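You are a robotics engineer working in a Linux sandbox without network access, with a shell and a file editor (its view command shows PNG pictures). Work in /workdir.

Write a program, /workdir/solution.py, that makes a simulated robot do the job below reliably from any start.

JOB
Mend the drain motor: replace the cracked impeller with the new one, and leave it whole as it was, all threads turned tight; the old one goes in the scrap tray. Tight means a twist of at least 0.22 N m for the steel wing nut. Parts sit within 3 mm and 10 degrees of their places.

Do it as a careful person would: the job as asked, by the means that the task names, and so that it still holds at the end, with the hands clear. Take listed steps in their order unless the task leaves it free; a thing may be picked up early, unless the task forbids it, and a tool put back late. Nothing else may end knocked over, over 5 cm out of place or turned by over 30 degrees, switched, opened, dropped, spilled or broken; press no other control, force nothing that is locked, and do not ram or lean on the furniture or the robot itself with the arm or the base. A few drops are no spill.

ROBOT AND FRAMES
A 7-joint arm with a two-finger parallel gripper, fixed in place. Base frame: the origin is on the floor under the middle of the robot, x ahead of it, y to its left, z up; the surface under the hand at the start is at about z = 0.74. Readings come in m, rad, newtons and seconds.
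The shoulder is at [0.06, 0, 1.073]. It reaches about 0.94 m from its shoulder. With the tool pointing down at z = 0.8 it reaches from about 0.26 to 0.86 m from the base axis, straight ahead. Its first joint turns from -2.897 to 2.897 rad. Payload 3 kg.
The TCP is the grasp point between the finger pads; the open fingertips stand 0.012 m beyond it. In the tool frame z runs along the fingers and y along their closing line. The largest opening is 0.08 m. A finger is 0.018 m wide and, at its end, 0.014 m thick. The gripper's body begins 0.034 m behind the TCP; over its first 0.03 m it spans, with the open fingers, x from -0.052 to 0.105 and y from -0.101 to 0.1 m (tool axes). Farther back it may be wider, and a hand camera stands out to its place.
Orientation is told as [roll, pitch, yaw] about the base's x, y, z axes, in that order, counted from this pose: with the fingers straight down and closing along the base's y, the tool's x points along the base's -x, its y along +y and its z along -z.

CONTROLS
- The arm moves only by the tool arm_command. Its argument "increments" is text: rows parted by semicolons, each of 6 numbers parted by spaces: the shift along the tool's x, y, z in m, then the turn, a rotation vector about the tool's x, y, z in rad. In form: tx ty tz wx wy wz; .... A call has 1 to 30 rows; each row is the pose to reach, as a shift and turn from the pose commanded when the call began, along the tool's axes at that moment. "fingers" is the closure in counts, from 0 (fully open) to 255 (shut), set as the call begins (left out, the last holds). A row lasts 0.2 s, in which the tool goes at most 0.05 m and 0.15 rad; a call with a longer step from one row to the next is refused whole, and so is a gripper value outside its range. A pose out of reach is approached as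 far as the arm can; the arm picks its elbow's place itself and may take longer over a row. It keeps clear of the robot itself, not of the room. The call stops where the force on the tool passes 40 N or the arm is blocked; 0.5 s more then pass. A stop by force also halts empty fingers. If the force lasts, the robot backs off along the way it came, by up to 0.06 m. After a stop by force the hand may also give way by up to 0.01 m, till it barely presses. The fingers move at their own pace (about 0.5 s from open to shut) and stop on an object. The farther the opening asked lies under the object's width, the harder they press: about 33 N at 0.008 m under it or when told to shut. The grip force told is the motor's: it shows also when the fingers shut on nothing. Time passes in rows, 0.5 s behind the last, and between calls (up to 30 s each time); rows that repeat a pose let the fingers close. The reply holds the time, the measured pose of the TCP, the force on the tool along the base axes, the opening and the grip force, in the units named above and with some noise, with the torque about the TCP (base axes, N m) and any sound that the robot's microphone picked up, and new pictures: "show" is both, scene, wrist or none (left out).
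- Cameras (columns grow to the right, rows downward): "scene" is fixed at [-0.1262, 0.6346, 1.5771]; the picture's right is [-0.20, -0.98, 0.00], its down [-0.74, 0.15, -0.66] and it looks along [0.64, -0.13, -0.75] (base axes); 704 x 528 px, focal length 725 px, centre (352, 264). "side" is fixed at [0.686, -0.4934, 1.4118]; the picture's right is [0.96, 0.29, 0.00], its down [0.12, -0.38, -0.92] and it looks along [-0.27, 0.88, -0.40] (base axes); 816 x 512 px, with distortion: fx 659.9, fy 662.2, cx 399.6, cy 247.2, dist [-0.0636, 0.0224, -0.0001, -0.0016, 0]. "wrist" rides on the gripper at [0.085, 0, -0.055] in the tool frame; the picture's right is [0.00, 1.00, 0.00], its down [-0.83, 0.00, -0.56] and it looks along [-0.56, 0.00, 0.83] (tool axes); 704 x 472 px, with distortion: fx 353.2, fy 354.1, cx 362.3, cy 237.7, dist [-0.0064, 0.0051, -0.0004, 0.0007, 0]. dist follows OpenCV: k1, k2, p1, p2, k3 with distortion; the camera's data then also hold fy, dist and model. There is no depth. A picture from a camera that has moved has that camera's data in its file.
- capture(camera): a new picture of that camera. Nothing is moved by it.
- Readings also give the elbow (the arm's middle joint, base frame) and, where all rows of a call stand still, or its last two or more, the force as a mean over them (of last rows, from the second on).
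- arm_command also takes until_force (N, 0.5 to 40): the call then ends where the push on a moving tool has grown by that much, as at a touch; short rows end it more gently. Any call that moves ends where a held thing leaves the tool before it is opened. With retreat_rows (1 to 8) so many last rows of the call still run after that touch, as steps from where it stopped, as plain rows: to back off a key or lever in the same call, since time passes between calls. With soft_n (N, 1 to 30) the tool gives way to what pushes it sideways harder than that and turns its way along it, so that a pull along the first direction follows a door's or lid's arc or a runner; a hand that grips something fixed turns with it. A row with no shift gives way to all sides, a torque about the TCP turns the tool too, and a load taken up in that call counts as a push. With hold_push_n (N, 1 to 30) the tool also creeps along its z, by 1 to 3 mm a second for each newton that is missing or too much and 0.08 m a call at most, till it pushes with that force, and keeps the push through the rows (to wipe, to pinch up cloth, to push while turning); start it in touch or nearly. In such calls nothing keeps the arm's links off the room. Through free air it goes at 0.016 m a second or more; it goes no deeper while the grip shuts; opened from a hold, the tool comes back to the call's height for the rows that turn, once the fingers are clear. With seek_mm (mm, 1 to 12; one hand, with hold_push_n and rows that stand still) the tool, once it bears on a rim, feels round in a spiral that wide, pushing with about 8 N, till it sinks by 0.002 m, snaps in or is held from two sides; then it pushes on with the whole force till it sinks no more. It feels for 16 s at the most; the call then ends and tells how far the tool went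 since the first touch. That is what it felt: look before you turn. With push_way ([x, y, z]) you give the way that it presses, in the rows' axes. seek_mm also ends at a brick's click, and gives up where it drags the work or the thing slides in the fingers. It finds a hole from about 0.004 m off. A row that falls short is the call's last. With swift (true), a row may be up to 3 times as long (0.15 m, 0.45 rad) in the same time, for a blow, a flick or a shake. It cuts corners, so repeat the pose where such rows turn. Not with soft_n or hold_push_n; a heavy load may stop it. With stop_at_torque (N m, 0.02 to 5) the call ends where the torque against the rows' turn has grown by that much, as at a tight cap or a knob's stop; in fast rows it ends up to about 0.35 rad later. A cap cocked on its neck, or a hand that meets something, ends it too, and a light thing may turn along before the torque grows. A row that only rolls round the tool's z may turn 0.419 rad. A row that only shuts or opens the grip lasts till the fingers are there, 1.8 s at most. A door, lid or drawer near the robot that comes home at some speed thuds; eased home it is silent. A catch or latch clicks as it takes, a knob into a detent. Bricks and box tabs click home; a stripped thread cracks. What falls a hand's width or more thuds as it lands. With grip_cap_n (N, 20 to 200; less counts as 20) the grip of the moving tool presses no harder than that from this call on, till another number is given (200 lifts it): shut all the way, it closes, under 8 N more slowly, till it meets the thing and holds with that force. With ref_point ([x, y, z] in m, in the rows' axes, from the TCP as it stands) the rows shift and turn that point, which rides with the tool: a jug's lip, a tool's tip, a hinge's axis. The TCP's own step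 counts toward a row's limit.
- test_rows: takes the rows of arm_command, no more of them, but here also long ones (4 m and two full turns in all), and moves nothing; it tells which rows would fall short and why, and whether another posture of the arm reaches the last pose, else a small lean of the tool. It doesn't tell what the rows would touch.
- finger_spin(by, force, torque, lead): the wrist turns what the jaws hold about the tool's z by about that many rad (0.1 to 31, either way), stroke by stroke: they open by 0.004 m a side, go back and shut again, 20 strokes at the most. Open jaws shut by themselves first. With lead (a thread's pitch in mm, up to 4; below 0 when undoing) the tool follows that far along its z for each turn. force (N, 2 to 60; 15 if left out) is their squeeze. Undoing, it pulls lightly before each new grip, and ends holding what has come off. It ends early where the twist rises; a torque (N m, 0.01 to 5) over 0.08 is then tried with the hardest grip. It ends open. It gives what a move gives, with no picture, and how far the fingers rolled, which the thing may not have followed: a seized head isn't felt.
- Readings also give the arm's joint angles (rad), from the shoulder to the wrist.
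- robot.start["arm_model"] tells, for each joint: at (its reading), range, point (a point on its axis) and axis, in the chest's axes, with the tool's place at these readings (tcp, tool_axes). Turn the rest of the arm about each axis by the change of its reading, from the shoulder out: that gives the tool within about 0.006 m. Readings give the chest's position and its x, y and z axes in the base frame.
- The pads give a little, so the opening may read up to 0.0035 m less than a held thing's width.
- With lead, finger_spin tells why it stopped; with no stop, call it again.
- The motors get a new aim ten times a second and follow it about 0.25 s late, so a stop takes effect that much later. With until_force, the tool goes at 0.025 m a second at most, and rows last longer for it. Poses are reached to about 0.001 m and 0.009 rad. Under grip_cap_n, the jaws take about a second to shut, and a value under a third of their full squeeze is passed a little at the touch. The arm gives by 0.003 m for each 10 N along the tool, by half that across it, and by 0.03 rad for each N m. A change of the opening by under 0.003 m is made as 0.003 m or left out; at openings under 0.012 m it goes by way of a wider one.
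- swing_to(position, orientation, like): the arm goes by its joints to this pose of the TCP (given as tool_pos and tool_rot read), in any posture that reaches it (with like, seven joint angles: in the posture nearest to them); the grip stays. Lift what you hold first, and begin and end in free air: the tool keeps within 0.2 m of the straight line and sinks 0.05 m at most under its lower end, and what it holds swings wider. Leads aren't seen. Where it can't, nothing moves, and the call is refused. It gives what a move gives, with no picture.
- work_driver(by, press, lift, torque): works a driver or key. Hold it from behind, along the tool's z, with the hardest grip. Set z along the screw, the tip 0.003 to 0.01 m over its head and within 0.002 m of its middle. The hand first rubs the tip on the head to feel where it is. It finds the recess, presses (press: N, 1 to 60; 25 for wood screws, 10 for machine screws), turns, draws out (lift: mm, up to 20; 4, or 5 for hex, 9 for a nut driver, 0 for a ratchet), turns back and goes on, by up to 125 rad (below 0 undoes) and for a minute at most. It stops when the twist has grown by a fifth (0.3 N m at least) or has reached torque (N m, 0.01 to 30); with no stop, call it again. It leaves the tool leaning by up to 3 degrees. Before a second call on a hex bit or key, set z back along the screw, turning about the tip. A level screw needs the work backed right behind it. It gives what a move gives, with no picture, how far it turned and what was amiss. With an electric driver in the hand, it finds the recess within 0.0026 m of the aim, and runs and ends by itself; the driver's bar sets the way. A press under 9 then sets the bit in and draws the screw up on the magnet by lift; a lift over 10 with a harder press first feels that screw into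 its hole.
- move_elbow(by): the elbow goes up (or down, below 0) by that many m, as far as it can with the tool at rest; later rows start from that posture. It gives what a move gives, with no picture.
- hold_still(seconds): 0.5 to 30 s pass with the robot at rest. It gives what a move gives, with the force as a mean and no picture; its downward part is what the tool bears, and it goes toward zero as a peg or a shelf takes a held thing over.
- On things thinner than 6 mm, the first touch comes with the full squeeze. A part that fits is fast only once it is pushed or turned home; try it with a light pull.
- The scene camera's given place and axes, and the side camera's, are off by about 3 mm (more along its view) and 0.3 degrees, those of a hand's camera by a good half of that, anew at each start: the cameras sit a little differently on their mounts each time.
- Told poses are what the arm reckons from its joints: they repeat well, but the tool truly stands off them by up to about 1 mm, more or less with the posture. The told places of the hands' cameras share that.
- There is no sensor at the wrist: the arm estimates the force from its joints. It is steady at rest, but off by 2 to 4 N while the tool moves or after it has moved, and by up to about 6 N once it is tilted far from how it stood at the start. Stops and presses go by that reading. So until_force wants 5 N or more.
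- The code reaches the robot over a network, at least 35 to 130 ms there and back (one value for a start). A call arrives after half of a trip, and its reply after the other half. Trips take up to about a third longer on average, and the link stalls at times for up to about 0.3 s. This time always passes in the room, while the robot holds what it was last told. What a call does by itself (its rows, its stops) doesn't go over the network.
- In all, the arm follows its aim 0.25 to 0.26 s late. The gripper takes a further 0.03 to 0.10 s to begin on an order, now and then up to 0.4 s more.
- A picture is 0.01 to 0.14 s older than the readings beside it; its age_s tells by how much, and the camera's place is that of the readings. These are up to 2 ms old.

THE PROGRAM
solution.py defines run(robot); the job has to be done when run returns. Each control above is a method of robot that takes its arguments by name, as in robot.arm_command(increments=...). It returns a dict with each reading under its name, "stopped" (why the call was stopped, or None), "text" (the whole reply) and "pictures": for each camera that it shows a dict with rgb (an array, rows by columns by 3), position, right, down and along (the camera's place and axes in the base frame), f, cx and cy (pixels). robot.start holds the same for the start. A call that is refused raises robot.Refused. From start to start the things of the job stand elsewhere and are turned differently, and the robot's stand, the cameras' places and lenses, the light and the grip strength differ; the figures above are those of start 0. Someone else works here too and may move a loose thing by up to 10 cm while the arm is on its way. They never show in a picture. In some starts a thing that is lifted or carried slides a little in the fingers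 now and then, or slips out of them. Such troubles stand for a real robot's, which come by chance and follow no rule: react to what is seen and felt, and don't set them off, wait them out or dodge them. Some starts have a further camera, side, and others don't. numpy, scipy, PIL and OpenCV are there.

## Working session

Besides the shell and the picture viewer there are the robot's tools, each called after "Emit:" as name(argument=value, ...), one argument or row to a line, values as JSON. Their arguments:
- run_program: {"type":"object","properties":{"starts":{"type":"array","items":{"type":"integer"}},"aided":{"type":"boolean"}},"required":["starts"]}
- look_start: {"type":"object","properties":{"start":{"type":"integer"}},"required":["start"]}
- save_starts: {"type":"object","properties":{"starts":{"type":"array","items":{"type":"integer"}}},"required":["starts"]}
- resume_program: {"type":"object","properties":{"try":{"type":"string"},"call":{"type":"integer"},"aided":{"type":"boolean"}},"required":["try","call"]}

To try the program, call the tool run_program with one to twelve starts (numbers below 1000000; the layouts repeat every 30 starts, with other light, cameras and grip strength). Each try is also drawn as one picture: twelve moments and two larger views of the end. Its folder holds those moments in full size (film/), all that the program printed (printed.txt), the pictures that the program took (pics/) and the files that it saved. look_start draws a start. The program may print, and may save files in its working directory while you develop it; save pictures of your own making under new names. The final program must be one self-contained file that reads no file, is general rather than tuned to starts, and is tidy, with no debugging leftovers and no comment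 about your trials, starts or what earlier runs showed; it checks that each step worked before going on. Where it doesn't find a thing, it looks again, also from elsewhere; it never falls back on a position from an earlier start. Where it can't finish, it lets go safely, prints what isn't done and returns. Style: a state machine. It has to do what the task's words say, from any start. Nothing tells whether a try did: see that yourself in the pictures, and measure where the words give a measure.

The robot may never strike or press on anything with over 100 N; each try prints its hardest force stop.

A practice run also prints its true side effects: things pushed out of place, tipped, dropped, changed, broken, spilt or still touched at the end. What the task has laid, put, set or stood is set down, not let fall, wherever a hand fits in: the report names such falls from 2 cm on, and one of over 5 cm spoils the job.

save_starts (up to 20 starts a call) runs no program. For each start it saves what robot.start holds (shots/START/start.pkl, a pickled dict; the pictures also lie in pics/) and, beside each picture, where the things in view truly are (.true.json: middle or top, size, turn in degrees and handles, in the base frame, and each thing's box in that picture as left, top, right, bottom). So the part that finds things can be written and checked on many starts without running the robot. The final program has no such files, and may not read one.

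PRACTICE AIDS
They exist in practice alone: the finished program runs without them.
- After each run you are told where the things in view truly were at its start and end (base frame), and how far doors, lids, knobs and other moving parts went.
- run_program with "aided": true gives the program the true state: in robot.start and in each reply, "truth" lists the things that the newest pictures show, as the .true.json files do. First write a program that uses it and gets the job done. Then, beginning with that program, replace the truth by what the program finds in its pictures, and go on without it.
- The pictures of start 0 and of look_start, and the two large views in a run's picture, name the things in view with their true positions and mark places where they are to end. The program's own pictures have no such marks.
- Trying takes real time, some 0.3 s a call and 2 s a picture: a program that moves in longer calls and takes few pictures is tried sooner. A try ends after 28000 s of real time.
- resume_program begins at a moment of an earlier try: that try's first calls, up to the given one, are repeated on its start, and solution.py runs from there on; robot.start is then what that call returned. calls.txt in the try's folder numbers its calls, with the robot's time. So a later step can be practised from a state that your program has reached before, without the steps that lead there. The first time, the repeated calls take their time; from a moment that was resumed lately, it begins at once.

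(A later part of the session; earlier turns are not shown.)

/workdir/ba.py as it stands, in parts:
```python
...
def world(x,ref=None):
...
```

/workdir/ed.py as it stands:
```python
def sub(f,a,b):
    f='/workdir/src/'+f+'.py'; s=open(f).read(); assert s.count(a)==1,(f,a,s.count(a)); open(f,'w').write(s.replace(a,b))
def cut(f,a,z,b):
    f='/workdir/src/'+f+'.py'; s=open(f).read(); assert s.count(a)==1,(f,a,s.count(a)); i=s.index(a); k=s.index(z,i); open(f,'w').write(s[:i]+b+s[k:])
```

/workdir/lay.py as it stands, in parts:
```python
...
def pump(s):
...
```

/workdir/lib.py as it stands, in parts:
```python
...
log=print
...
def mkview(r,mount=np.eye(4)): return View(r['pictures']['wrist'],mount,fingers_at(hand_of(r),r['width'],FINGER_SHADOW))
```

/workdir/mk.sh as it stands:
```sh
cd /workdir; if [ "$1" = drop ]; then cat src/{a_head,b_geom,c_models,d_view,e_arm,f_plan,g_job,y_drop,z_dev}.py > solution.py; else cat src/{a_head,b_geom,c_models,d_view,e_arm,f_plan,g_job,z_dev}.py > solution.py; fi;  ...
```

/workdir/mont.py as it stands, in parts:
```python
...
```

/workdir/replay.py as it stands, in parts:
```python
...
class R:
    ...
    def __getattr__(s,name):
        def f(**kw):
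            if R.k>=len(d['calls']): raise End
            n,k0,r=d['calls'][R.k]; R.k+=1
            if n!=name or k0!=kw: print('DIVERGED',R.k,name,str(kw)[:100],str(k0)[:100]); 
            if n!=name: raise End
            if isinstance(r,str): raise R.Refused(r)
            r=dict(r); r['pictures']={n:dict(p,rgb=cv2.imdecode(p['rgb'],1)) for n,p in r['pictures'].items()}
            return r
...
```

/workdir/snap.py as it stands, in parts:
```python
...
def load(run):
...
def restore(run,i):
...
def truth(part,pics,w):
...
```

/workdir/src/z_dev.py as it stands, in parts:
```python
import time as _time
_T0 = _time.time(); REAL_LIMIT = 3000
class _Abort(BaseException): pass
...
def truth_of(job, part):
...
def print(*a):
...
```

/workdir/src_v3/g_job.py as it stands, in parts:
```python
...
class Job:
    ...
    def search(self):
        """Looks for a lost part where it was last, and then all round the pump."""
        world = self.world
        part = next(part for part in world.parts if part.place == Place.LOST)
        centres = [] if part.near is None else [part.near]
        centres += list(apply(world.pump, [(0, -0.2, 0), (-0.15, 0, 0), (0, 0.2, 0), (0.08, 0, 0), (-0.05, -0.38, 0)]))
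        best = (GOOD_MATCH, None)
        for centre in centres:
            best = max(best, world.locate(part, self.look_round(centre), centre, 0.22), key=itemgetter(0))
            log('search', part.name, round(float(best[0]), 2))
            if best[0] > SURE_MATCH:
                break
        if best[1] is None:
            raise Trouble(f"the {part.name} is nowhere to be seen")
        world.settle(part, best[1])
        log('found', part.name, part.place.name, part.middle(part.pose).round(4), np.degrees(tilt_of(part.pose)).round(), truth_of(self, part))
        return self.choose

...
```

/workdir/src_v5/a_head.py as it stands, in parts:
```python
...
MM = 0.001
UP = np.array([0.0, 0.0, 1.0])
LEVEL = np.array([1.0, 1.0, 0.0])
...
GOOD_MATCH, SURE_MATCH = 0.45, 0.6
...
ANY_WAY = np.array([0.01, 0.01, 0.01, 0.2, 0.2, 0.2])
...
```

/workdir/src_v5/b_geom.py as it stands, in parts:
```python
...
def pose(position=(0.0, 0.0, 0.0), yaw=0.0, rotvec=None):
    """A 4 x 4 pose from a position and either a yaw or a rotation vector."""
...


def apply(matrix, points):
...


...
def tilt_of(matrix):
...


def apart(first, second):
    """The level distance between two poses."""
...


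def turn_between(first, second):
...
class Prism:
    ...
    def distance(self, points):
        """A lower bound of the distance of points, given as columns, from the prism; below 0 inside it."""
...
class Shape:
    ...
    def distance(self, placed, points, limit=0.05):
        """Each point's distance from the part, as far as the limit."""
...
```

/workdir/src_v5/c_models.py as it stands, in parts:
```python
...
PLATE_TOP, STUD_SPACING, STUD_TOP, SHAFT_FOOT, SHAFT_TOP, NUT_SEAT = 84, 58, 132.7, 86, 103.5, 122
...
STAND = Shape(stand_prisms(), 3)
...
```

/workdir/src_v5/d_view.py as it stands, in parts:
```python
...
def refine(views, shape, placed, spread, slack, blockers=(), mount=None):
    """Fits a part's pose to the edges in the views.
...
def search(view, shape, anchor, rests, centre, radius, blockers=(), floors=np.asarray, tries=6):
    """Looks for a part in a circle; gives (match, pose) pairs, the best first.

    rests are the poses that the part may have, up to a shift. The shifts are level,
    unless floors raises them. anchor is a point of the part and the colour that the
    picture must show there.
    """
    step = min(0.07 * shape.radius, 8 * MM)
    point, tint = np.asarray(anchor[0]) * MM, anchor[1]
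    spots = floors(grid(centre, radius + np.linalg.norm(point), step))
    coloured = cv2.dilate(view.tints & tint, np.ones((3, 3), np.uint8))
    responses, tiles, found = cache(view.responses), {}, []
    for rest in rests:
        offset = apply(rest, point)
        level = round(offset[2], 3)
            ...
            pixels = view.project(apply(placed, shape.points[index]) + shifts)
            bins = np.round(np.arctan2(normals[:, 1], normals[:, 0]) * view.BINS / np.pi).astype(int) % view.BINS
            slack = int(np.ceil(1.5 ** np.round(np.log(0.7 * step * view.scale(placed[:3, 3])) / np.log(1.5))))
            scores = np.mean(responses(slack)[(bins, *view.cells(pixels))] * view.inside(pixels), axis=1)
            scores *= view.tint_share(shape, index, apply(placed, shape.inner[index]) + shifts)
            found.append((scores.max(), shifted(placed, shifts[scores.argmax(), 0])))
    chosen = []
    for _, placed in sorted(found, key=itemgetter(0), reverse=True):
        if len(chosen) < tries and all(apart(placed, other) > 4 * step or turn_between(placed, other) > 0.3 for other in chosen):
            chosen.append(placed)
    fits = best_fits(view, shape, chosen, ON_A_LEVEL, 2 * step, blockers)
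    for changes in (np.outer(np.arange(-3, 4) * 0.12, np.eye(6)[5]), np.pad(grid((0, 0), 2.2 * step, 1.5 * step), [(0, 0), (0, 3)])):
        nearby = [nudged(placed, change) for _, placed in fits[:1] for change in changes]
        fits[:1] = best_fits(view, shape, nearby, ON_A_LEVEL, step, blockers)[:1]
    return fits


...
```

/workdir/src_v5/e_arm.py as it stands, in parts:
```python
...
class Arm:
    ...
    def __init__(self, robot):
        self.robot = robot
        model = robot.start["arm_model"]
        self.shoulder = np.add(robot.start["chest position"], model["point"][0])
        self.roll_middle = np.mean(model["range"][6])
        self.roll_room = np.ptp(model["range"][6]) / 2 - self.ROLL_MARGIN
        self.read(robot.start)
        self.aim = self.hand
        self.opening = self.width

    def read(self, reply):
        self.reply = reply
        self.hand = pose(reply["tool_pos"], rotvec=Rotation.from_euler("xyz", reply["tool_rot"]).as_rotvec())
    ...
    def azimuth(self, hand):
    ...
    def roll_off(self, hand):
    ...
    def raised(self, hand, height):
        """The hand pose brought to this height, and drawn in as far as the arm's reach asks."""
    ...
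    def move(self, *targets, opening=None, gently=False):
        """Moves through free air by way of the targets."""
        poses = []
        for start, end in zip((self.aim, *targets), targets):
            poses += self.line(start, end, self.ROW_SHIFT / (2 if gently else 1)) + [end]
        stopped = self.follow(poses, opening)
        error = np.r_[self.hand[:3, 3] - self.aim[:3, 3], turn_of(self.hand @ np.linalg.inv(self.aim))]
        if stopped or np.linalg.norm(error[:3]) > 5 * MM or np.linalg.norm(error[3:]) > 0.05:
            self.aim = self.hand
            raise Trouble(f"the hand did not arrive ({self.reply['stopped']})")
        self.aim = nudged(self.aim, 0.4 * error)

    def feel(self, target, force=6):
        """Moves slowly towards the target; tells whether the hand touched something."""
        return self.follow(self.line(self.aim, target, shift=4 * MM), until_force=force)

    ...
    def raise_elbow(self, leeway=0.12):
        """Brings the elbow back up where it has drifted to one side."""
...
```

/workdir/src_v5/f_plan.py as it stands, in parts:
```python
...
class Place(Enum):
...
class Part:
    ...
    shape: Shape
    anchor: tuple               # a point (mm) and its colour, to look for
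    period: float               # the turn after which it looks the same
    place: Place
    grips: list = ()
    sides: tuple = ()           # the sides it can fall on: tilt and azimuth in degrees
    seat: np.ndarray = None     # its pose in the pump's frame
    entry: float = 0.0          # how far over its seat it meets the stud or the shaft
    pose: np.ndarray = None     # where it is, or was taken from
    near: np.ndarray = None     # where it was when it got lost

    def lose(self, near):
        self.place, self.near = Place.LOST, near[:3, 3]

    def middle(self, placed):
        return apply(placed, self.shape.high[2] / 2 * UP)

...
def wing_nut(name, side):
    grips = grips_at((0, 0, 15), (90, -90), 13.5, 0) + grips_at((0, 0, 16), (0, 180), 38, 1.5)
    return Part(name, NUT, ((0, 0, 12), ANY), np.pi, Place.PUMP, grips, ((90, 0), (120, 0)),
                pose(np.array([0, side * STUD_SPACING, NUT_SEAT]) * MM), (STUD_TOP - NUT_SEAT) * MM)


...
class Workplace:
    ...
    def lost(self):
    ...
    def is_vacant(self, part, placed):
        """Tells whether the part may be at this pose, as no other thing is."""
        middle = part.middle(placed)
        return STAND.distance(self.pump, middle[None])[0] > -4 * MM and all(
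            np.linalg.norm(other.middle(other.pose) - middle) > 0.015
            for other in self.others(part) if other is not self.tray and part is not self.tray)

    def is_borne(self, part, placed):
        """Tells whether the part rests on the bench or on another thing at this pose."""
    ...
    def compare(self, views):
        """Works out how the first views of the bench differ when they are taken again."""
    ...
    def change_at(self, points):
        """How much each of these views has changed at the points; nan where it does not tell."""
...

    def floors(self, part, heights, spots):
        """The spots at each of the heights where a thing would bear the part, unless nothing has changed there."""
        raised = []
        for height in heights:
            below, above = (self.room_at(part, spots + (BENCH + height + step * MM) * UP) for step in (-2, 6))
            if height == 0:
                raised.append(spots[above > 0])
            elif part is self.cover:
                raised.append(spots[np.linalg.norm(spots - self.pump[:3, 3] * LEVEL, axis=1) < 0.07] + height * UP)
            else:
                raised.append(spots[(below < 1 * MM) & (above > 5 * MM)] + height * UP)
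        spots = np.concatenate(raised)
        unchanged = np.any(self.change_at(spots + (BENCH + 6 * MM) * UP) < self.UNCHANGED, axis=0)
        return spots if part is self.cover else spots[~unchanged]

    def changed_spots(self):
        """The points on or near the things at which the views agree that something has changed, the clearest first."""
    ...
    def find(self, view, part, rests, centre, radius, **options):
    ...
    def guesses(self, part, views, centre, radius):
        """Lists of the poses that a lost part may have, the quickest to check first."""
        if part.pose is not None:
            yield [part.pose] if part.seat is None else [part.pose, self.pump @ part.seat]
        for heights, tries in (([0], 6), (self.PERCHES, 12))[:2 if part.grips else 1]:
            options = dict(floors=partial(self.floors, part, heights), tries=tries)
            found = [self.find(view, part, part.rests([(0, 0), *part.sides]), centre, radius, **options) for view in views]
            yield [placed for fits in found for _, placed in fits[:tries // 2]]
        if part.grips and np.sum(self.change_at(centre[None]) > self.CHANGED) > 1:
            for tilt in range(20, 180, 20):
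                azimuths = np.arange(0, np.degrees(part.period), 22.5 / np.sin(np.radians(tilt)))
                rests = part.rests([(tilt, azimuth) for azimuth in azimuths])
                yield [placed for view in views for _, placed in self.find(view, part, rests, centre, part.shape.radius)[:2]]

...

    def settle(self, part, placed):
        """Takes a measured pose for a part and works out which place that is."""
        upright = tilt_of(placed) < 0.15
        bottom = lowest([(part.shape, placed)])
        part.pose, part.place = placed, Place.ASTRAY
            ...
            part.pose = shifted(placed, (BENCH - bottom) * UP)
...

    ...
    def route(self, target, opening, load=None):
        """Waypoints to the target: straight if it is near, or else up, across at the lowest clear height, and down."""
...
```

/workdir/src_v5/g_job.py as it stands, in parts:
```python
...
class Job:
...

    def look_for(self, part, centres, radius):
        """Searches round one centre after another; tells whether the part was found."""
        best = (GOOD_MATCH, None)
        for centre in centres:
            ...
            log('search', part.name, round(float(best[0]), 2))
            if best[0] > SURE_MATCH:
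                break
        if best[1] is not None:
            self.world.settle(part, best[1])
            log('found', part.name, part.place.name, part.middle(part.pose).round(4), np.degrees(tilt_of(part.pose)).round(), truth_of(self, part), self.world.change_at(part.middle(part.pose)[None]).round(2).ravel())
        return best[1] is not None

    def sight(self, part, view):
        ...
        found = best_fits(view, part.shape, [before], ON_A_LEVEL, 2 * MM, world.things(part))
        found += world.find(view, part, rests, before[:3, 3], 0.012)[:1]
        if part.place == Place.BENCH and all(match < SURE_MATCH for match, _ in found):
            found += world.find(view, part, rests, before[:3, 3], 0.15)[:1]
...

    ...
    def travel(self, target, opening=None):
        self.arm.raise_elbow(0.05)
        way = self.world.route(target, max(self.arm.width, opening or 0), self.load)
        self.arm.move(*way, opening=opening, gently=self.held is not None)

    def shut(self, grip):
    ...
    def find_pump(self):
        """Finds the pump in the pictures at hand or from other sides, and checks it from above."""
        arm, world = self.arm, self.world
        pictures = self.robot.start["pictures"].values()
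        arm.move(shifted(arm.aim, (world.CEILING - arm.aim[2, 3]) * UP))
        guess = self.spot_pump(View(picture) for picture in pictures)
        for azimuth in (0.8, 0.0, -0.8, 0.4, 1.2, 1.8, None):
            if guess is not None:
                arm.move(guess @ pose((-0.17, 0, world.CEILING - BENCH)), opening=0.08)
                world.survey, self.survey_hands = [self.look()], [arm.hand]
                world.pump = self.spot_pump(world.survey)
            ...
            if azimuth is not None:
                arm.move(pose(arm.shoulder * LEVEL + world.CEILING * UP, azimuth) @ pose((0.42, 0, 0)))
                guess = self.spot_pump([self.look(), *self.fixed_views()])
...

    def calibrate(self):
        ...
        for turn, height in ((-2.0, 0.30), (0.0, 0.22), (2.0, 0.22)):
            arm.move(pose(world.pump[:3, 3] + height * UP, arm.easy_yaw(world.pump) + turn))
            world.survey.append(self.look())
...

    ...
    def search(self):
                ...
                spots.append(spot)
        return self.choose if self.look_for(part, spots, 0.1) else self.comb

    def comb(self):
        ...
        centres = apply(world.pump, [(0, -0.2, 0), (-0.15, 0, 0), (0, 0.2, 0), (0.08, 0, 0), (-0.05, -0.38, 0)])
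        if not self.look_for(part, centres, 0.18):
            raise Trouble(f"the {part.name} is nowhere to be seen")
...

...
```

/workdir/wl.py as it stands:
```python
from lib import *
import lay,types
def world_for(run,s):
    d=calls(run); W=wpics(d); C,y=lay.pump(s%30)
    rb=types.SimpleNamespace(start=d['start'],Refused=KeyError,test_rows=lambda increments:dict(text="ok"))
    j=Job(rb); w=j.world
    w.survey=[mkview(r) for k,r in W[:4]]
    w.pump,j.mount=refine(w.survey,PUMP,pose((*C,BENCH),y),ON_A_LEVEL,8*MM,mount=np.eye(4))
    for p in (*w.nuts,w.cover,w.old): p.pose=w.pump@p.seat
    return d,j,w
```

```bash
cd /workdir; sed -i "s/if R.k>=len(d\['calls'\]): raise End/if R.k>=min(len(d['calls']),int(os.environ.get('UPTO',1e9))): raise End/" replay.py; export OMP_NUM_THREADS=1; (UPTO=375 python3 replay.py 021_start106 src_v5 drill > r1.txt 2>&1; UPTO=215 python3 replay.py 021_start102 src_v5 drill > r3.txt 2>&1) & (python3 replay.py 021_start107 src_v5 drill > r2.txt 2>&1) & 
sed -n '/601.0 s  approach/,/808.6 s/p' runs/021_start107/log.txt | grep -v cand | grep -v 'choose' | sed 's/\[(.*(.new impel/[(/' | cut -c1-170
```

```text
 601.0 s  approach new impeller #322 cpu 79
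      grip new impeller room 6.7 awk 9 w 52 11.0
      #325 pic [('new impel', [0.64, 0.195, 0.838], 7.0, 0), ('impeller ', [0.72, 0.381, 0.775], -75.0, 0), ('steel win', [0.555, 0.085, 0.75], -1.0, 0), ('steel win', [0
      sight new impeller [0.6, 0.63] [-0.9  0.1] 39.7
 623.5 s  approach new impeller #325 cpu 86
      grip new impeller room 6.2 awk 9 w 52 12.0
      #328 pic [('new impel', [0.64, 0.195, 0.838], 7.0, 0), ('impeller ', [0.72, 0.381, 0.775], -75.0, 0), ('steel win', [0.555, 0.085, 0.75], -1.0, 0), ('steel win', [0
      sight new impeller [0.59, 0.6] [ 0.5 -0.1] 6.5
      #330 pic [('new impel', [0.64, 0.195, 0.838], 7.0, 0), ('impeller ', [0.72, 0.381, 0.775], -75.0, 0), ('steel win', [0.555, 0.085, 0.75], -1.0, 0), ('steel win', [0
      sight new impeller [0.64, 0.65] [0.1 0.1] 91.0
 636.8 s  approach new impeller #331 cpu 94
      grip new impeller room 6.2 awk 9 w 52 12.0
      #334 pic [('new impel', [0.64, 0.195, 0.838], 7.0, 0), ('impeller ', [0.72, 0.381, 0.775], -75.0, 0), ('steel win', [0.555, 0.085, 0.75], -1.0, 0), ('steel win', [0
      sight new impeller [0.6, 0.61] [-0.1  0. ] 10.8
 645.4 s  approach new impeller #334 cpu 101
      grip new impeller room 6.2 awk 9 w 52 7.0
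      #337 pic [('new impel', [0.64, 0.195, 0.838], 7.0, 0), ('impeller ', [0.72, 0.381, 0.775], -75.0, 0), ('steel win', [0.555, 0.085, 0.75], -1.0, 0), ('steel win', [0
      sight new impeller [0.61, 0.65] [0.1 0.1] 164.5
 654.5 s  approach new impeller #337 cpu 108
      grip new impeller room 6.6 awk 9 w 52 12.0
      #340 pic [('new impel', [0.64, 0.195, 0.838], 7.0, 0), ('impeller ', [0.72, 0.381, 0.775], -75.0, 0), ('steel win', [0.555, 0.085, 0.75], -1.0, 0), ('steel win', [0
      sight new impeller [0.62, 0.63] [-0.1 -0.1] -73.0
 663.6 s  approach new impeller #340 cpu 116
      grip new impeller room 6.0 awk 9 w 52 11.0
      #343 pic [('new impel', [0.64, 0.195, 0.838], 7.0, 0), ('impeller ', [0.72, 0.381, 0.775], -75.0, 0), ('steel win', [0.555, 0.085, 0.75], -1.0, 0), ('steel win', [0
      sight new impeller [0.64, 0.65] [ 0. -0.] -2.1
      #345 pic [('new impel', [0.64, 0.195, 0.838], 7.0, 0), ('impeller ', [0.72, 0.381, 0.775], -75.0, 0), ('steel win', [0.555, 0.085, 0.75], -1.0, 0), ('steel win', [0
      sight new impeller [0.63, 0.66] [-0.1 -0.2] -2.1
 675.9 s  grasp new impeller #345 cpu 124
 682.3 s  lift new impeller #349 cpu 124
      #350 stop: stopped in row 3: the force on the tool changed by as much as was asked; the commanded pose now lies on the ro
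Trouble: the new impeller does not come free.
 683.5 s  recover new impeller #350 cpu 124
      #351 stop: stopped in row 4: the force on the tool changed by as much as was asked; the commanded pose now lies on the ro
 689.5 s  search new impeller #353 cpu 124
      #355 pic [('new impel', [0.638, 0.195, 0.838], 23.0, 0), ('impeller ', [0.72, 0.381, 0.775], -75.0, 0), ('steel win', [0.555, 0.085, 0.75], -1.0, 0), ('steel win', 
      #357 pic [('new impel', [0.638, 0.195, 0.838], 23.0, 0), ('impeller ', [0.72, 0.381, 0.775], -75.0, 0), ('steel win', [0.555, 0.085, 0.75], -1.0, 0), ('steel win', 
      #359 pic [('new impel', [0.638, 0.195, 0.838], 23.0, 0), ('impeller ', [0.72, 0.381, 0.775], -75.0, 0), ('steel win', [0.555, 0.085, 0.75], -1.0, 0), ('steel win', 
      #361 pic [('new impel', [0.638, 0.195, 0.838], 23.0, 0), ('impeller ', [0.72, 0.381, 0.775], -75.0, 0), ('steel win', [0.555, 0.085, 0.75], -1.0, 0), ('steel win', 
      spot [-0.045 -0.03   0.04 ] 0.177
      spot [0.055 0.13  0.007] 0.138
      #363 pic [('new impel', [0.638, 0.195, 0.838], 23.0, 0), ('impeller ', [0.72, 0.381, 0.775], -75.0, 0), ('steel win', [0.555, 0.085, 0.75], -1.0, 0), ('steel win', 
      #365 pic [('new impel', [0.638, 0.195, 0.838], 23.0, 0), ('impeller ', [0.72, 0.381, 0.775], -75.0, 0), ('steel win', [0.555, 0.085, 0.75], -1.0, 0), ('steel win', 
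      #367 pic [('new impel', [0.638, 0.195, 0.838], 23.0, 0), ('impeller ', [0.72, 0.381, 0.775], -75.0, 0), ('steel win', [0.555, 0.085, 0.75], -1.0, 0), ('steel win', 
      search new impeller 0.74
      found new impeller ASTRAY [0.6381 0.1951 0.8124] 179.0 ('truth', [0.638, 0.195, 0.838], 0) [nan nan nan nan]
 718.8 s  approach new impeller #367 cpu 125
      grip new impeller room 6.2 awk 9 w 51 9.0
      #370 pic [('new impel', [0.638, 0.195, 0.838], 23.0, 0), ('impeller ', [0.72, 0.381, 0.775], -75.0, 0), ('steel win', [0.555, 0.085, 0.75], -1.0, 0), ('steel win', 
      sight new impeller [0.6, 0.65] [-0.4  0.1] -32.3
 728.9 s  approach new impeller #370 cpu 132
      grip new impeller room 6.1 awk 9 w 51 11.0
      #373 pic [('new impel', [0.638, 0.195, 0.838], 23.0, 0), ('impeller ', [0.72, 0.381, 0.775], -75.0, 0), ('steel win', [0.555, 0.085, 0.75], -1.0, 0), ('steel win', 
      sight new impeller [0.6, 0.63] [-0.7  0.1] 3.7
      #375 pic [('new impel', [0.638, 0.195, 0.838], 23.0, 0), ('impeller ', [0.72, 0.381, 0.775], -75.0, 0), ('steel win', [0.555, 0.085, 0.75], -1.0, 0), ('steel win', 
      sight new impeller [0.63, 0.66] [ 0.5 -0. ] 104.2
 742.9 s  approach new impeller #376 cpu 141
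      grip new impeller room 6.4 awk 9 w 52 3.0
      #378 pic [('new impel', [0.638, 0.195, 0.838], 23.0, 0), ('impeller ', [0.72, 0.381, 0.775], -75.0, 0), ('steel win', [0.555, 0.085, 0.75], -1.0, 0), ('steel win', 
      sight new impeller [0.71, 0.77] [-0.1 -0.1] -89.6
 751.4 s  approach new impeller #378 cpu 148
      grip new impeller room 6.1 awk 9 w 52 1.0
      #380 pic [('new impel', [0.638, 0.195, 0.838], 23.0, 0), ('impeller ', [0.72, 0.381, 0.775], -75.0, 0), ('steel win', [0.555, 0.085, 0.75], -1.0, 0), ('steel win', 
      sight new impeller [0.73, 0.74] [0.1 0.2] -8.5
 760.7 s  approach new impeller #380 cpu 155
      grip new impeller room 9.8 awk 9 w 52 9.0
      #383 pic [('new impel', [0.638, 0.195, 0.838], 23.0, 0), ('impeller ', [0.72, 0.381, 0.775], -75.0, 0), ('steel win', [0.555, 0.085, 0.75], -1.0, 0), ('steel win', 
      sight new impeller [0.64, 0.67] [ 0.7 -0.1] 6.1
      #385 pic [('new impel', [0.638, 0.195, 0.838], 23.0, 0), ('impeller ', [0.72, 0.381, 0.775], -75.0, 0), ('steel win', [0.555, 0.085, 0.75], -1.0, 0), ('steel win', 
      sight new impeller [0.59, 0.62] [0.3 0. ] -12.0
 774.3 s  approach new impeller #386 cpu 163
      grip new impeller room 7.7 awk 9 w 51 10.0
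      #389 pic [('new impel', [0.638, 0.195, 0.838], 23.0, 0), ('impeller ', [0.72, 0.381, 0.775], -75.0, 0), ('steel win', [0.555, 0.085, 0.75], -1.0, 0), ('steel win', 
      sight new impeller [0.64, 0.66] [-1.1  0.2] 2.7
      #391 pic [('new impel', [0.638, 0.195, 0.838], 23.0, 0), ('impeller ', [0.72, 0.381, 0.775], -75.0, 0), ('steel win', [0.555, 0.085, 0.75], -1.0, 0), ('steel win', 
      sight new impeller [0.64, 0.63] [ 1.  -0.2] -4.2
 785.3 s  grasp new impeller #391 cpu 171
 791.7 s  lift new impeller #395 cpu 171
      #397 pic [('new impel', [0.638, 0.195, 0.891], 23.0, 1), ('impeller ', [0.72, 0.381, 0.775], -75.0, 0), ('steel win', [0.555, 0.085, 0.75], -1.0, 0), ('steel win', 
      hold new impeller 0.49 [-0.4  0.1  0.8] [-0.    0.   -0.01] 0.0462 
 795.8 s  park new impeller #397 cpu 171
      #402 pic [('new impel', [0.495, 0.205, 0.815], -37.0, 1), ('impeller ', [0.72, 0.381, 0.775], -75.0, 0), ('steel win', [0.555, 0.085, 0.75], -1.0, 0), ('steel win',
      hold new impeller 0.41 [ 1.3 -0.  -0.3] [-0.    0.01  0.  ] 0.0462 
      #404 stop: stopped in row 13: the force on the tool changed by as much as was asked; the commanded pose now lies on the r
      down True -8.0 180.0
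 807.8 s  confirm new impeller #406 cpu 171
      #407 pic [('new impel', [0.497, 0.211, 0.754], -36.0, 0), ('impeller ', [0.72, 0.381, 0.775], -75.0, 0), ('steel win', [0.555, 0.085, 0.75], -1.0, 0), ('steel win',
      sight new impeller [0.22, 0.26] [ -5.7 -11.1] -56.3
```

```bash
cd /workdir; cat > e14.py <<'EOF'
from ed import *
sub('d_view','''    unless floors raises them. anchor is a point of the part and the colour that the
    picture must show there.
''','''    unless floors raises them. anchor is a point of the part and the colour that the
    picture must show there. So many tries are refined for each tilt among the rests.
''')
sub('d_view','''        if len(chosen) < tries and all(apart(placed, other) > 4 * step or turn_between(placed, other) > 0.3 for other in chosen):
            chosen.append(placed)
''','''        rivals = [other for other in chosen if abs(other[2, 2] - placed[2, 2]) < 1e-3]
        if len(rivals) < tries and all(apart(placed, other) > 4 * step or turn_between(placed, other) > 0.3 for other in rivals):
            chosen.append(placed)
''')
cut('f_plan','''        for heights, tries in (([0], 6)''','    def settle(','''        for heights in ([0], self.PERCHES)[:2 if part.grips else 1]:
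            options = dict(floors=partial(self.floors, part, heights), tries=3)
            rests = part.rests([(0, 0), *part.sides])
            yield [placed for view in views for _, placed in self.find(view, part, rests, centre, radius, **options)[:4]]
        if part.grips and self.has_changed(centre):
            for tilt in range(20, 180, 20):
                azimuths = np.arange(0, np.degrees(part.period), 22.5 / np.sin(np.radians(tilt)))
                rests = part.rests([(tilt, azimuth) for azimuth in azimuths])
                yield [placed for view in views for _, placed in self.find(view, part, rests, centre, part.shape.radius)[:2]]

    def locate(self, part, views, centre, radius):
        """The likeliest pose of a part that may lie anyhow, and how well two of the views bear it out."""
        best, things = (0.0, None), self.things(part)
        for guesses in self.guesses(part, views, centre, radius):
            for placed in guesses:
                for slack in (6 * MM, 2 * MM):
                    placed = refine(views, part.shape, placed, ANY_WAY, slack, things)[0]
                match = np.mean(sorted(view.match(part.shape, placed, things) for view in views)[-2:])
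                log('  cand', round(float(match), 2), part.middle(placed).round(3), np.degrees(tilt_of(placed)).round(), self.is_borne(part, placed), self.is_vacant(part, placed), self.has_changed(part.middle(placed)))
                match += 0.05 * self.has_changed(part.middle(placed))
                match -= 0.05 * sum(apart(placed, other) < 0.01 for other in self.false_sightings)
                if match > best[0] and self.is_vacant(part, placed) and self.is_borne(part, placed):
                    best = (match, placed)
            if best[0] > part.sure:
                break
        return best

''')
sub('f_plan','''    def floors(self''','''    def has_changed(self, point):
        return np.sum(self.change_at(point[None]) > self.CHANGED) > 1

    def floors(self''')
sub('f_plan','''        middle = part.middle(placed)
        return STAND.distance(self.pump, middle[None])[0] > -4 * MM and all(
            np.linalg.norm(other.middle(other.pose) - middle) > 0.015
''','''        sunk = STAND.distance(self.pump, apply(placed, part.shape.frame)) < -2.5 * MM
        return sunk.mean() < 0.03 and all(
            np.linalg.norm(other.middle(other.pose) - part.middle(placed)) > 0.015
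''')
sub('f_plan','''    pose: np.ndarray = None     # where it is''','''    sure: float = 0.68          # a match that ends the search for it
    pose: np.ndarray = None     # where it is''')
sub('f_plan','''(STUD_TOP - NUT_SEAT) * MM)''','''(STUD_TOP - NUT_SEAT) * MM, SURE_MATCH)''')
sub('g_job','''    def look_for(self, part, centres, radius):
        """Searches round one centre after another; tells whether the part was found."""
        best = (GOOD_MATCH, None)''','''    def look_for(self, part, centres, radius, least):
        """Searches round one centre after another; tells whether the part was found with this match at least."""
        best = (least, None)''')
sub('g_job','''            if best[0] > SURE_MATCH:
                break''','''            if best[0] > part.sure:
                break''')
sub('g_job',''', truth_of(self, part), self.world.change_at(part.middle(part.pose)[None]).round(2).ravel())''',''', truth_of(self, part))''')
sub('g_job','self.look_for(part, spots, 0.1)','self.look_for(part, spots, 0.1, part.sure - 0.1)')
sub('g_job','self.look_for(part, centres, 0.18)','self.look_for(part, centres, 0.18, GOOD_MATCH)')
sub('g_job','''        found += world.find(view, part, rests, before[:3, 3], 0.012)[:1]
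''','''        if part.place != Place.ASTRAY or found[0][0] < GOOD_MATCH:
            found += world.find(view, part, rests, before[:3, 3], 0.012)[:1]
''')
# swing
sub('e_arm','''    def feel(self, target''','''    def swing(self, target, opening=None):
        """Goes by the joints to a pose high over the bench, and ends in an easy posture."""
        like = [self.azimuth(target), 0, 0, 2.1, 0, 1.2, self.roll_middle - self.roll_off(target)]
        with suppress(self.robot.Refused):
            orientation = Rotation.from_matrix(target[:3, :3]).as_euler("xyz")
            self.read(self.robot.swing_to(position=target[:3, 3].tolist(), orientation=orientation.tolist(),
                                          like=[float(angle) for angle in like]))
            self.aim = self.hand
        self.move(target, opening=opening)

    def feel(self, target''')
sub('e_arm','''        if stopped or np.linalg.norm(error[:3]) > 5 * MM or np.linalg.norm(error[3:]) > 0.05:
''','''        self.cramped = not stopped and (np.linalg.norm(error[:3]) > 5 * MM or np.linalg.norm(error[3:]) > 0.05)
        if stopped or self.cramped:
''')
sub('e_arm','''        self.opening = self.width

''','''        self.opening = self.width
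        self.cramped = False        # whether the joints did not allow the last move

''')
sub('e_arm','''({self.reply['stopped']})")''','''({self.reply['stopped'] or 'out of reach'})")''')
sub('g_job','''        self.arm.raise_elbow(0.05)
        way = self.world.route(target, max(self.arm.width, opening or 0), self.load)
        self.arm.move(*way, opening=opening, gently=self.held is not None)
''','''        arm, world = self.arm, self.world
        if arm.cramped:
            arm.feel(arm.raised(arm.aim, world.CEILING), 15)
            if arm.hand[2, 3] > world.CEILING - 0.05:
                arm.swing(self.survey_hands[0])
        arm.raise_elbow(0.05)
        arm.move(*world.route(target, max(arm.width, opening or 0), self.load), opening=opening, gently=self.held is not None)
''')
sub('g_job','''                arm.move(guess @ pose((-0.17''','''                arm.swing(guess @ pose((-0.17''')
sub('g_job','''                arm.move(pose(arm.shoulder * LEVEL''','''                arm.swing(pose(arm.shoulder * LEVEL''')
sub('g_job','''            arm.move(pose(world.pump[:3, 3] + height''','''            arm.raise_elbow(0.05)
            arm.move(pose(world.pump[:3, 3] + height''')
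EOF
python3 e14.py; cat r1.txt r2.txt r3.txt | grep -v Trouble; cat > t36.py <<'EOF'
from snap import *
import lib
lib.log=lambda *a:None
for run in sys.argv[1:]:
    d,S=load(run); last=None
    for i,s in enumerate(S):
        if s['state']=='search' and i+1<len(S) and S[i+1]['k']-s['k']>8:
            j,w,pics=restore(run,i); p=w.lost(); T=truth(p,pics,w)
            if not T or last is not None and np.allclose(T[0],last): continue
            last=T[0]; w.false_sightings=[]
            V=[mkview(r,j.mount) for k,r in pics]; w.compare(V[:4])
            sp=[*islice(w.changed_spots(),4),p.near,p.pose[:3,3]]
            c=min(sp,key=lambda x:np.linalg.norm((x-T[0])*LEVEL))
            G=[V[k:k+3] for k in range(4,len(V),3)]
            g=min(G,key=lambda g:np.linalg.norm((np.mean([v.eye for v in g],0)-c)[:2]))
            t=time.time(); m,P=w.locate(p,g,c,0.1)
            print(run,i,p.name,T,'->',round(m,2),P is not None and (p.middle(P),round(np.degrees(tilt_of(P)))),'%.1fs'%(time.time()-t),flush=True)
EOF
ls snap_*
```

```text
snap_020_start25.pkl
snap_020_start26.pkl
snap_020_start27.pklcat: r3.txt: No such file or directory
```

```bash
cd /workdir; export OMP_NUM_THREADS=1; while pgrep -f replay.py >/dev/null; do sleep 5; done; cat r1.txt r2.txt r3.txt | grep -v Trouble; python3 t36.py 021_start106 021_start107 021_start102 020_start27 > a.txt 2>&1 & python3 t36.py 020_start25 020_start26 > b.txt 2>&1; wait; cat a.txt b.txt | cut -c1-200
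```

```text
021_start106 72 375 662
021_start107 112 438 438
021_start102 25 215 300
021_start106 38 cracked impeller [array([0.467, 0.573, 0.755]), 3] -> 0.77 (array([0.467, 0.573, 0.755]), 3) 12.6s
021_start106 54 new impeller [array([0.477, 0.6  , 0.754]), 0] -> 0.82 (array([0.477, 0.601, 0.754]), 0) 5.9s
021_start106 63 new impeller [array([0.474, 0.615, 0.754]), 0] -> 0.8 (array([0.474, 0.616, 0.754]), 0) 6.1s
021_start107 52 new impeller [array([0.585, 0.18 , 0.754]), 0] -> 0.84 (array([0.585, 0.18 , 0.754]), 0) 7.2s
021_start107 68 new impeller [array([0.64 , 0.195, 0.838]), 0] -> 0.8 (array([0.64 , 0.195, 0.812]), 180) 14.0s
021_start107 85 new impeller [array([0.638, 0.195, 0.838]), 0] -> 0.74 (array([0.638, 0.195, 0.812]), 179) 0.2s
021_start107 104 new impeller [array([0.497, 0.211, 0.754]), 0] -> 0.84 (array([0.497, 0.211, 0.754]), 0) 5.5s
021_start102 12 left wing nut [array([0.141, 0.502, 0.75 ]), 0] -> 0.64 (array([0.14 , 0.503, 0.75 ]), 1) 5.5s
021_start102 22 right wing nut [array([0.266, 0.595, 0.872]), 0] -> 0.71 (array([0.266, 0.596, 0.872]), 0) 10.5s
020_start27 20 right wing nut [array([0.149, 0.605, 0.747]), 90] -> 0.74 (array([0.148, 0.605, 0.748]), 91) 9.1s
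020_start27 55 cracked impeller [array([0.277, 0.458, 0.754]), 180] -> 0.92 (array([0.276, 0.459, 0.754]), 179) 5.9s
020_start25 10 left wing nut [array([0.625, 0.313, 0.878]), 0] -> 0.75 (array([0.625, 0.312, 0.878]), 2) 0.2s
020_start25 35 right wing nut [array([0.579, 0.199, 0.764]), 0] -> 0.67 (array([0.579, 0.199, 0.764]), 0) 11.2s
020_start25 89 right wing nut [array([0.469, 0.219, 0.747]), 90] -> 0.75 (array([0.468, 0.218, 0.747]), 95) 8.0s
020_start25 98 right wing nut [array([0.432, 0.253, 0.747]), 90] -> 0.7 (array([0.432, 0.252, 0.747]), 91) 7.8s
020_start25 114 cover [array([0.647, 0.447, 0.775]), 0] -> 0.89 (array([0.663, 0.45 , 0.775]), 0) 17.6s
020_start25 123 cracked impeller [array([0.763, 0.19 , 0.767]), 43] -> 0.75 (array([0.763, 0.189, 0.766]), 41) 13.2s
020_start26 20 right wing nut [array([0.534, 0.24 , 0.747]), 90] -> 0.7 (array([0.534, 0.239, 0.747]), 90) 8.8s
020_start26 49 cover [array([0.483, 0.237, 0.766]), 136] -> 0.81 (array([0.48 , 0.223, 0.775]), 135) 18.7s
020_start26 106 cover [array([0.614, 0.552, 0.766]), 136] -> 0.84 (array([0.608, 0.539, 0.775]), 135) 16.3s
020_start26 115 cover [array([0.725, 0.499, 0.775]), 0] -> 0.79 (array([0.733, 0.484, 0.775]), 0) 16.0s
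020_start26 124 cracked impeller [array([0.541, 0.239, 0.756]), 122] -> 0.71 (array([0.541, 0.239, 0.757]), 122) 14.3s
020_start26 142 new impeller [array([0.695, 0.197, 0.754]), 0] -> 0.79 (array([0.695, 0.196, 0.754]), 0) 5.7s
```

```bash
cd /workdir; export OMP_NUM_THREADS=1; cat > t37.py <<'EOF'
from snap import *
j,w,pics=restore('021_start107',68); p=w.lost()
V=[mkview(r,j.mount) for k,r in pics]; w.compare(V[:4])
m,P=w.locate(p,V[4:7],next(w.changed_spots()),0.1)
dd=STAND.distance(w.pump,apply(P,p.shape.frame)); print(len(dd),[(x,(dd<-x*MM).sum()) for x in (1,1.5,2,2.5,3)])
for q in w.parts:
    if q.seat is not None:
        dd=STAND.distance(w.pump,apply(w.pump@q.seat,q.shape.frame)); print(q.name,len(dd),dd.min())
EOF
python3 t37.py | sort -k2 -r | head -22
```

```text
right wing nut 90 0.00347837977502026
left wing nut 90 0.003478379775020232
new impeller 204 0.00199999999999996
cracked impeller 204 0.00199999999999996
spot [-0.04 -0.03  0.04] 0.177
204 [(1, np.int64(15)), (1.5, np.int64(15)), (2, np.int64(5)), (2.5, np.int64(0)), (3, np.int64(0))]
cover 1618 -4.163336342344337e-17
  cand 0.8 [0.64  0.195 0.812] 180.0 True True False
  cand 0.78 [0.64  0.195 0.812] 180.0 True True False
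  cand 0.78 [0.64  0.195 0.812] 180.0 True True False
  cand 0.72 [0.64  0.195 0.838] 1.0 True True False
  cand 0.72 [0.64  0.195 0.838] 0.0 True True False
  cand 0.72 [0.64  0.195 0.838] 0.0 True True False
  cand 0.72 [0.64  0.195 0.838] 0.0 True True False
  cand 0.72 [0.64  0.195 0.838] 0.0 True True False
  cand 0.72 [0.64  0.195 0.838] 0.0 True True False
  cand 0.43 [0.657 0.215 0.841] 176.0 True True False
  cand 0.43 [0.657 0.215 0.841] 176.0 True True False
  cand 0.41 [0.684 0.201 0.841] 168.0 True True False
  cand 0.27 [0.675 0.203 0.846] 2.0 True True False
  cand 0.11 [0.634 0.129 0.754] 11.0 False False False
  cand 0.1 [0.563 0.099 0.763] 93.0 True True False
```

```bash
cd /workdir; export OMP_NUM_THREADS=1; cat > e15.py <<'EOF'
from ed import *
sub('f_plan','''        sunk = STAND.distance(self.pump, apply(placed, part.shape.frame)) < -2.5 * MM
        return sunk.mean() < 0.03 and all(
''','''        axis = np.outer(np.arange(3 * MM, part.shape.high[2], 1 * MM), UP)
        return STAND.distance(self.pump, apply(placed, axis)).min() > -3.3 * MM and all(
''')
EOF
python3 e15.py; python3 t36.py 021_start107 | cut -c1-200; sed -i 's/REAL_LIMIT = 3000/REAL_LIMIT = 4500/' src/z_dev.py; bash mk.sh;  rm -rf src_v6; cp -r src src_v6
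```

```text
021_start107 52 new impeller [array([0.585, 0.18 , 0.754]), 0] -> 0.84 (array([0.585, 0.18 , 0.754]), 0) 5.7s
021_start107 68 new impeller [array([0.64 , 0.195, 0.838]), 0] -> 0.72 (array([0.64 , 0.195, 0.838]), 0) 10.9s
021_start107 85 new impeller [array([0.638, 0.195, 0.838]), 0] -> 0.76 (array([0.638, 0.195, 0.838]), 1) 10.0s
021_start107 104 new impeller [array([0.497, 0.211, 0.754]), 0] -> 0.84 (array([0.497, 0.211, 0.754]), 0) 5.5s
```

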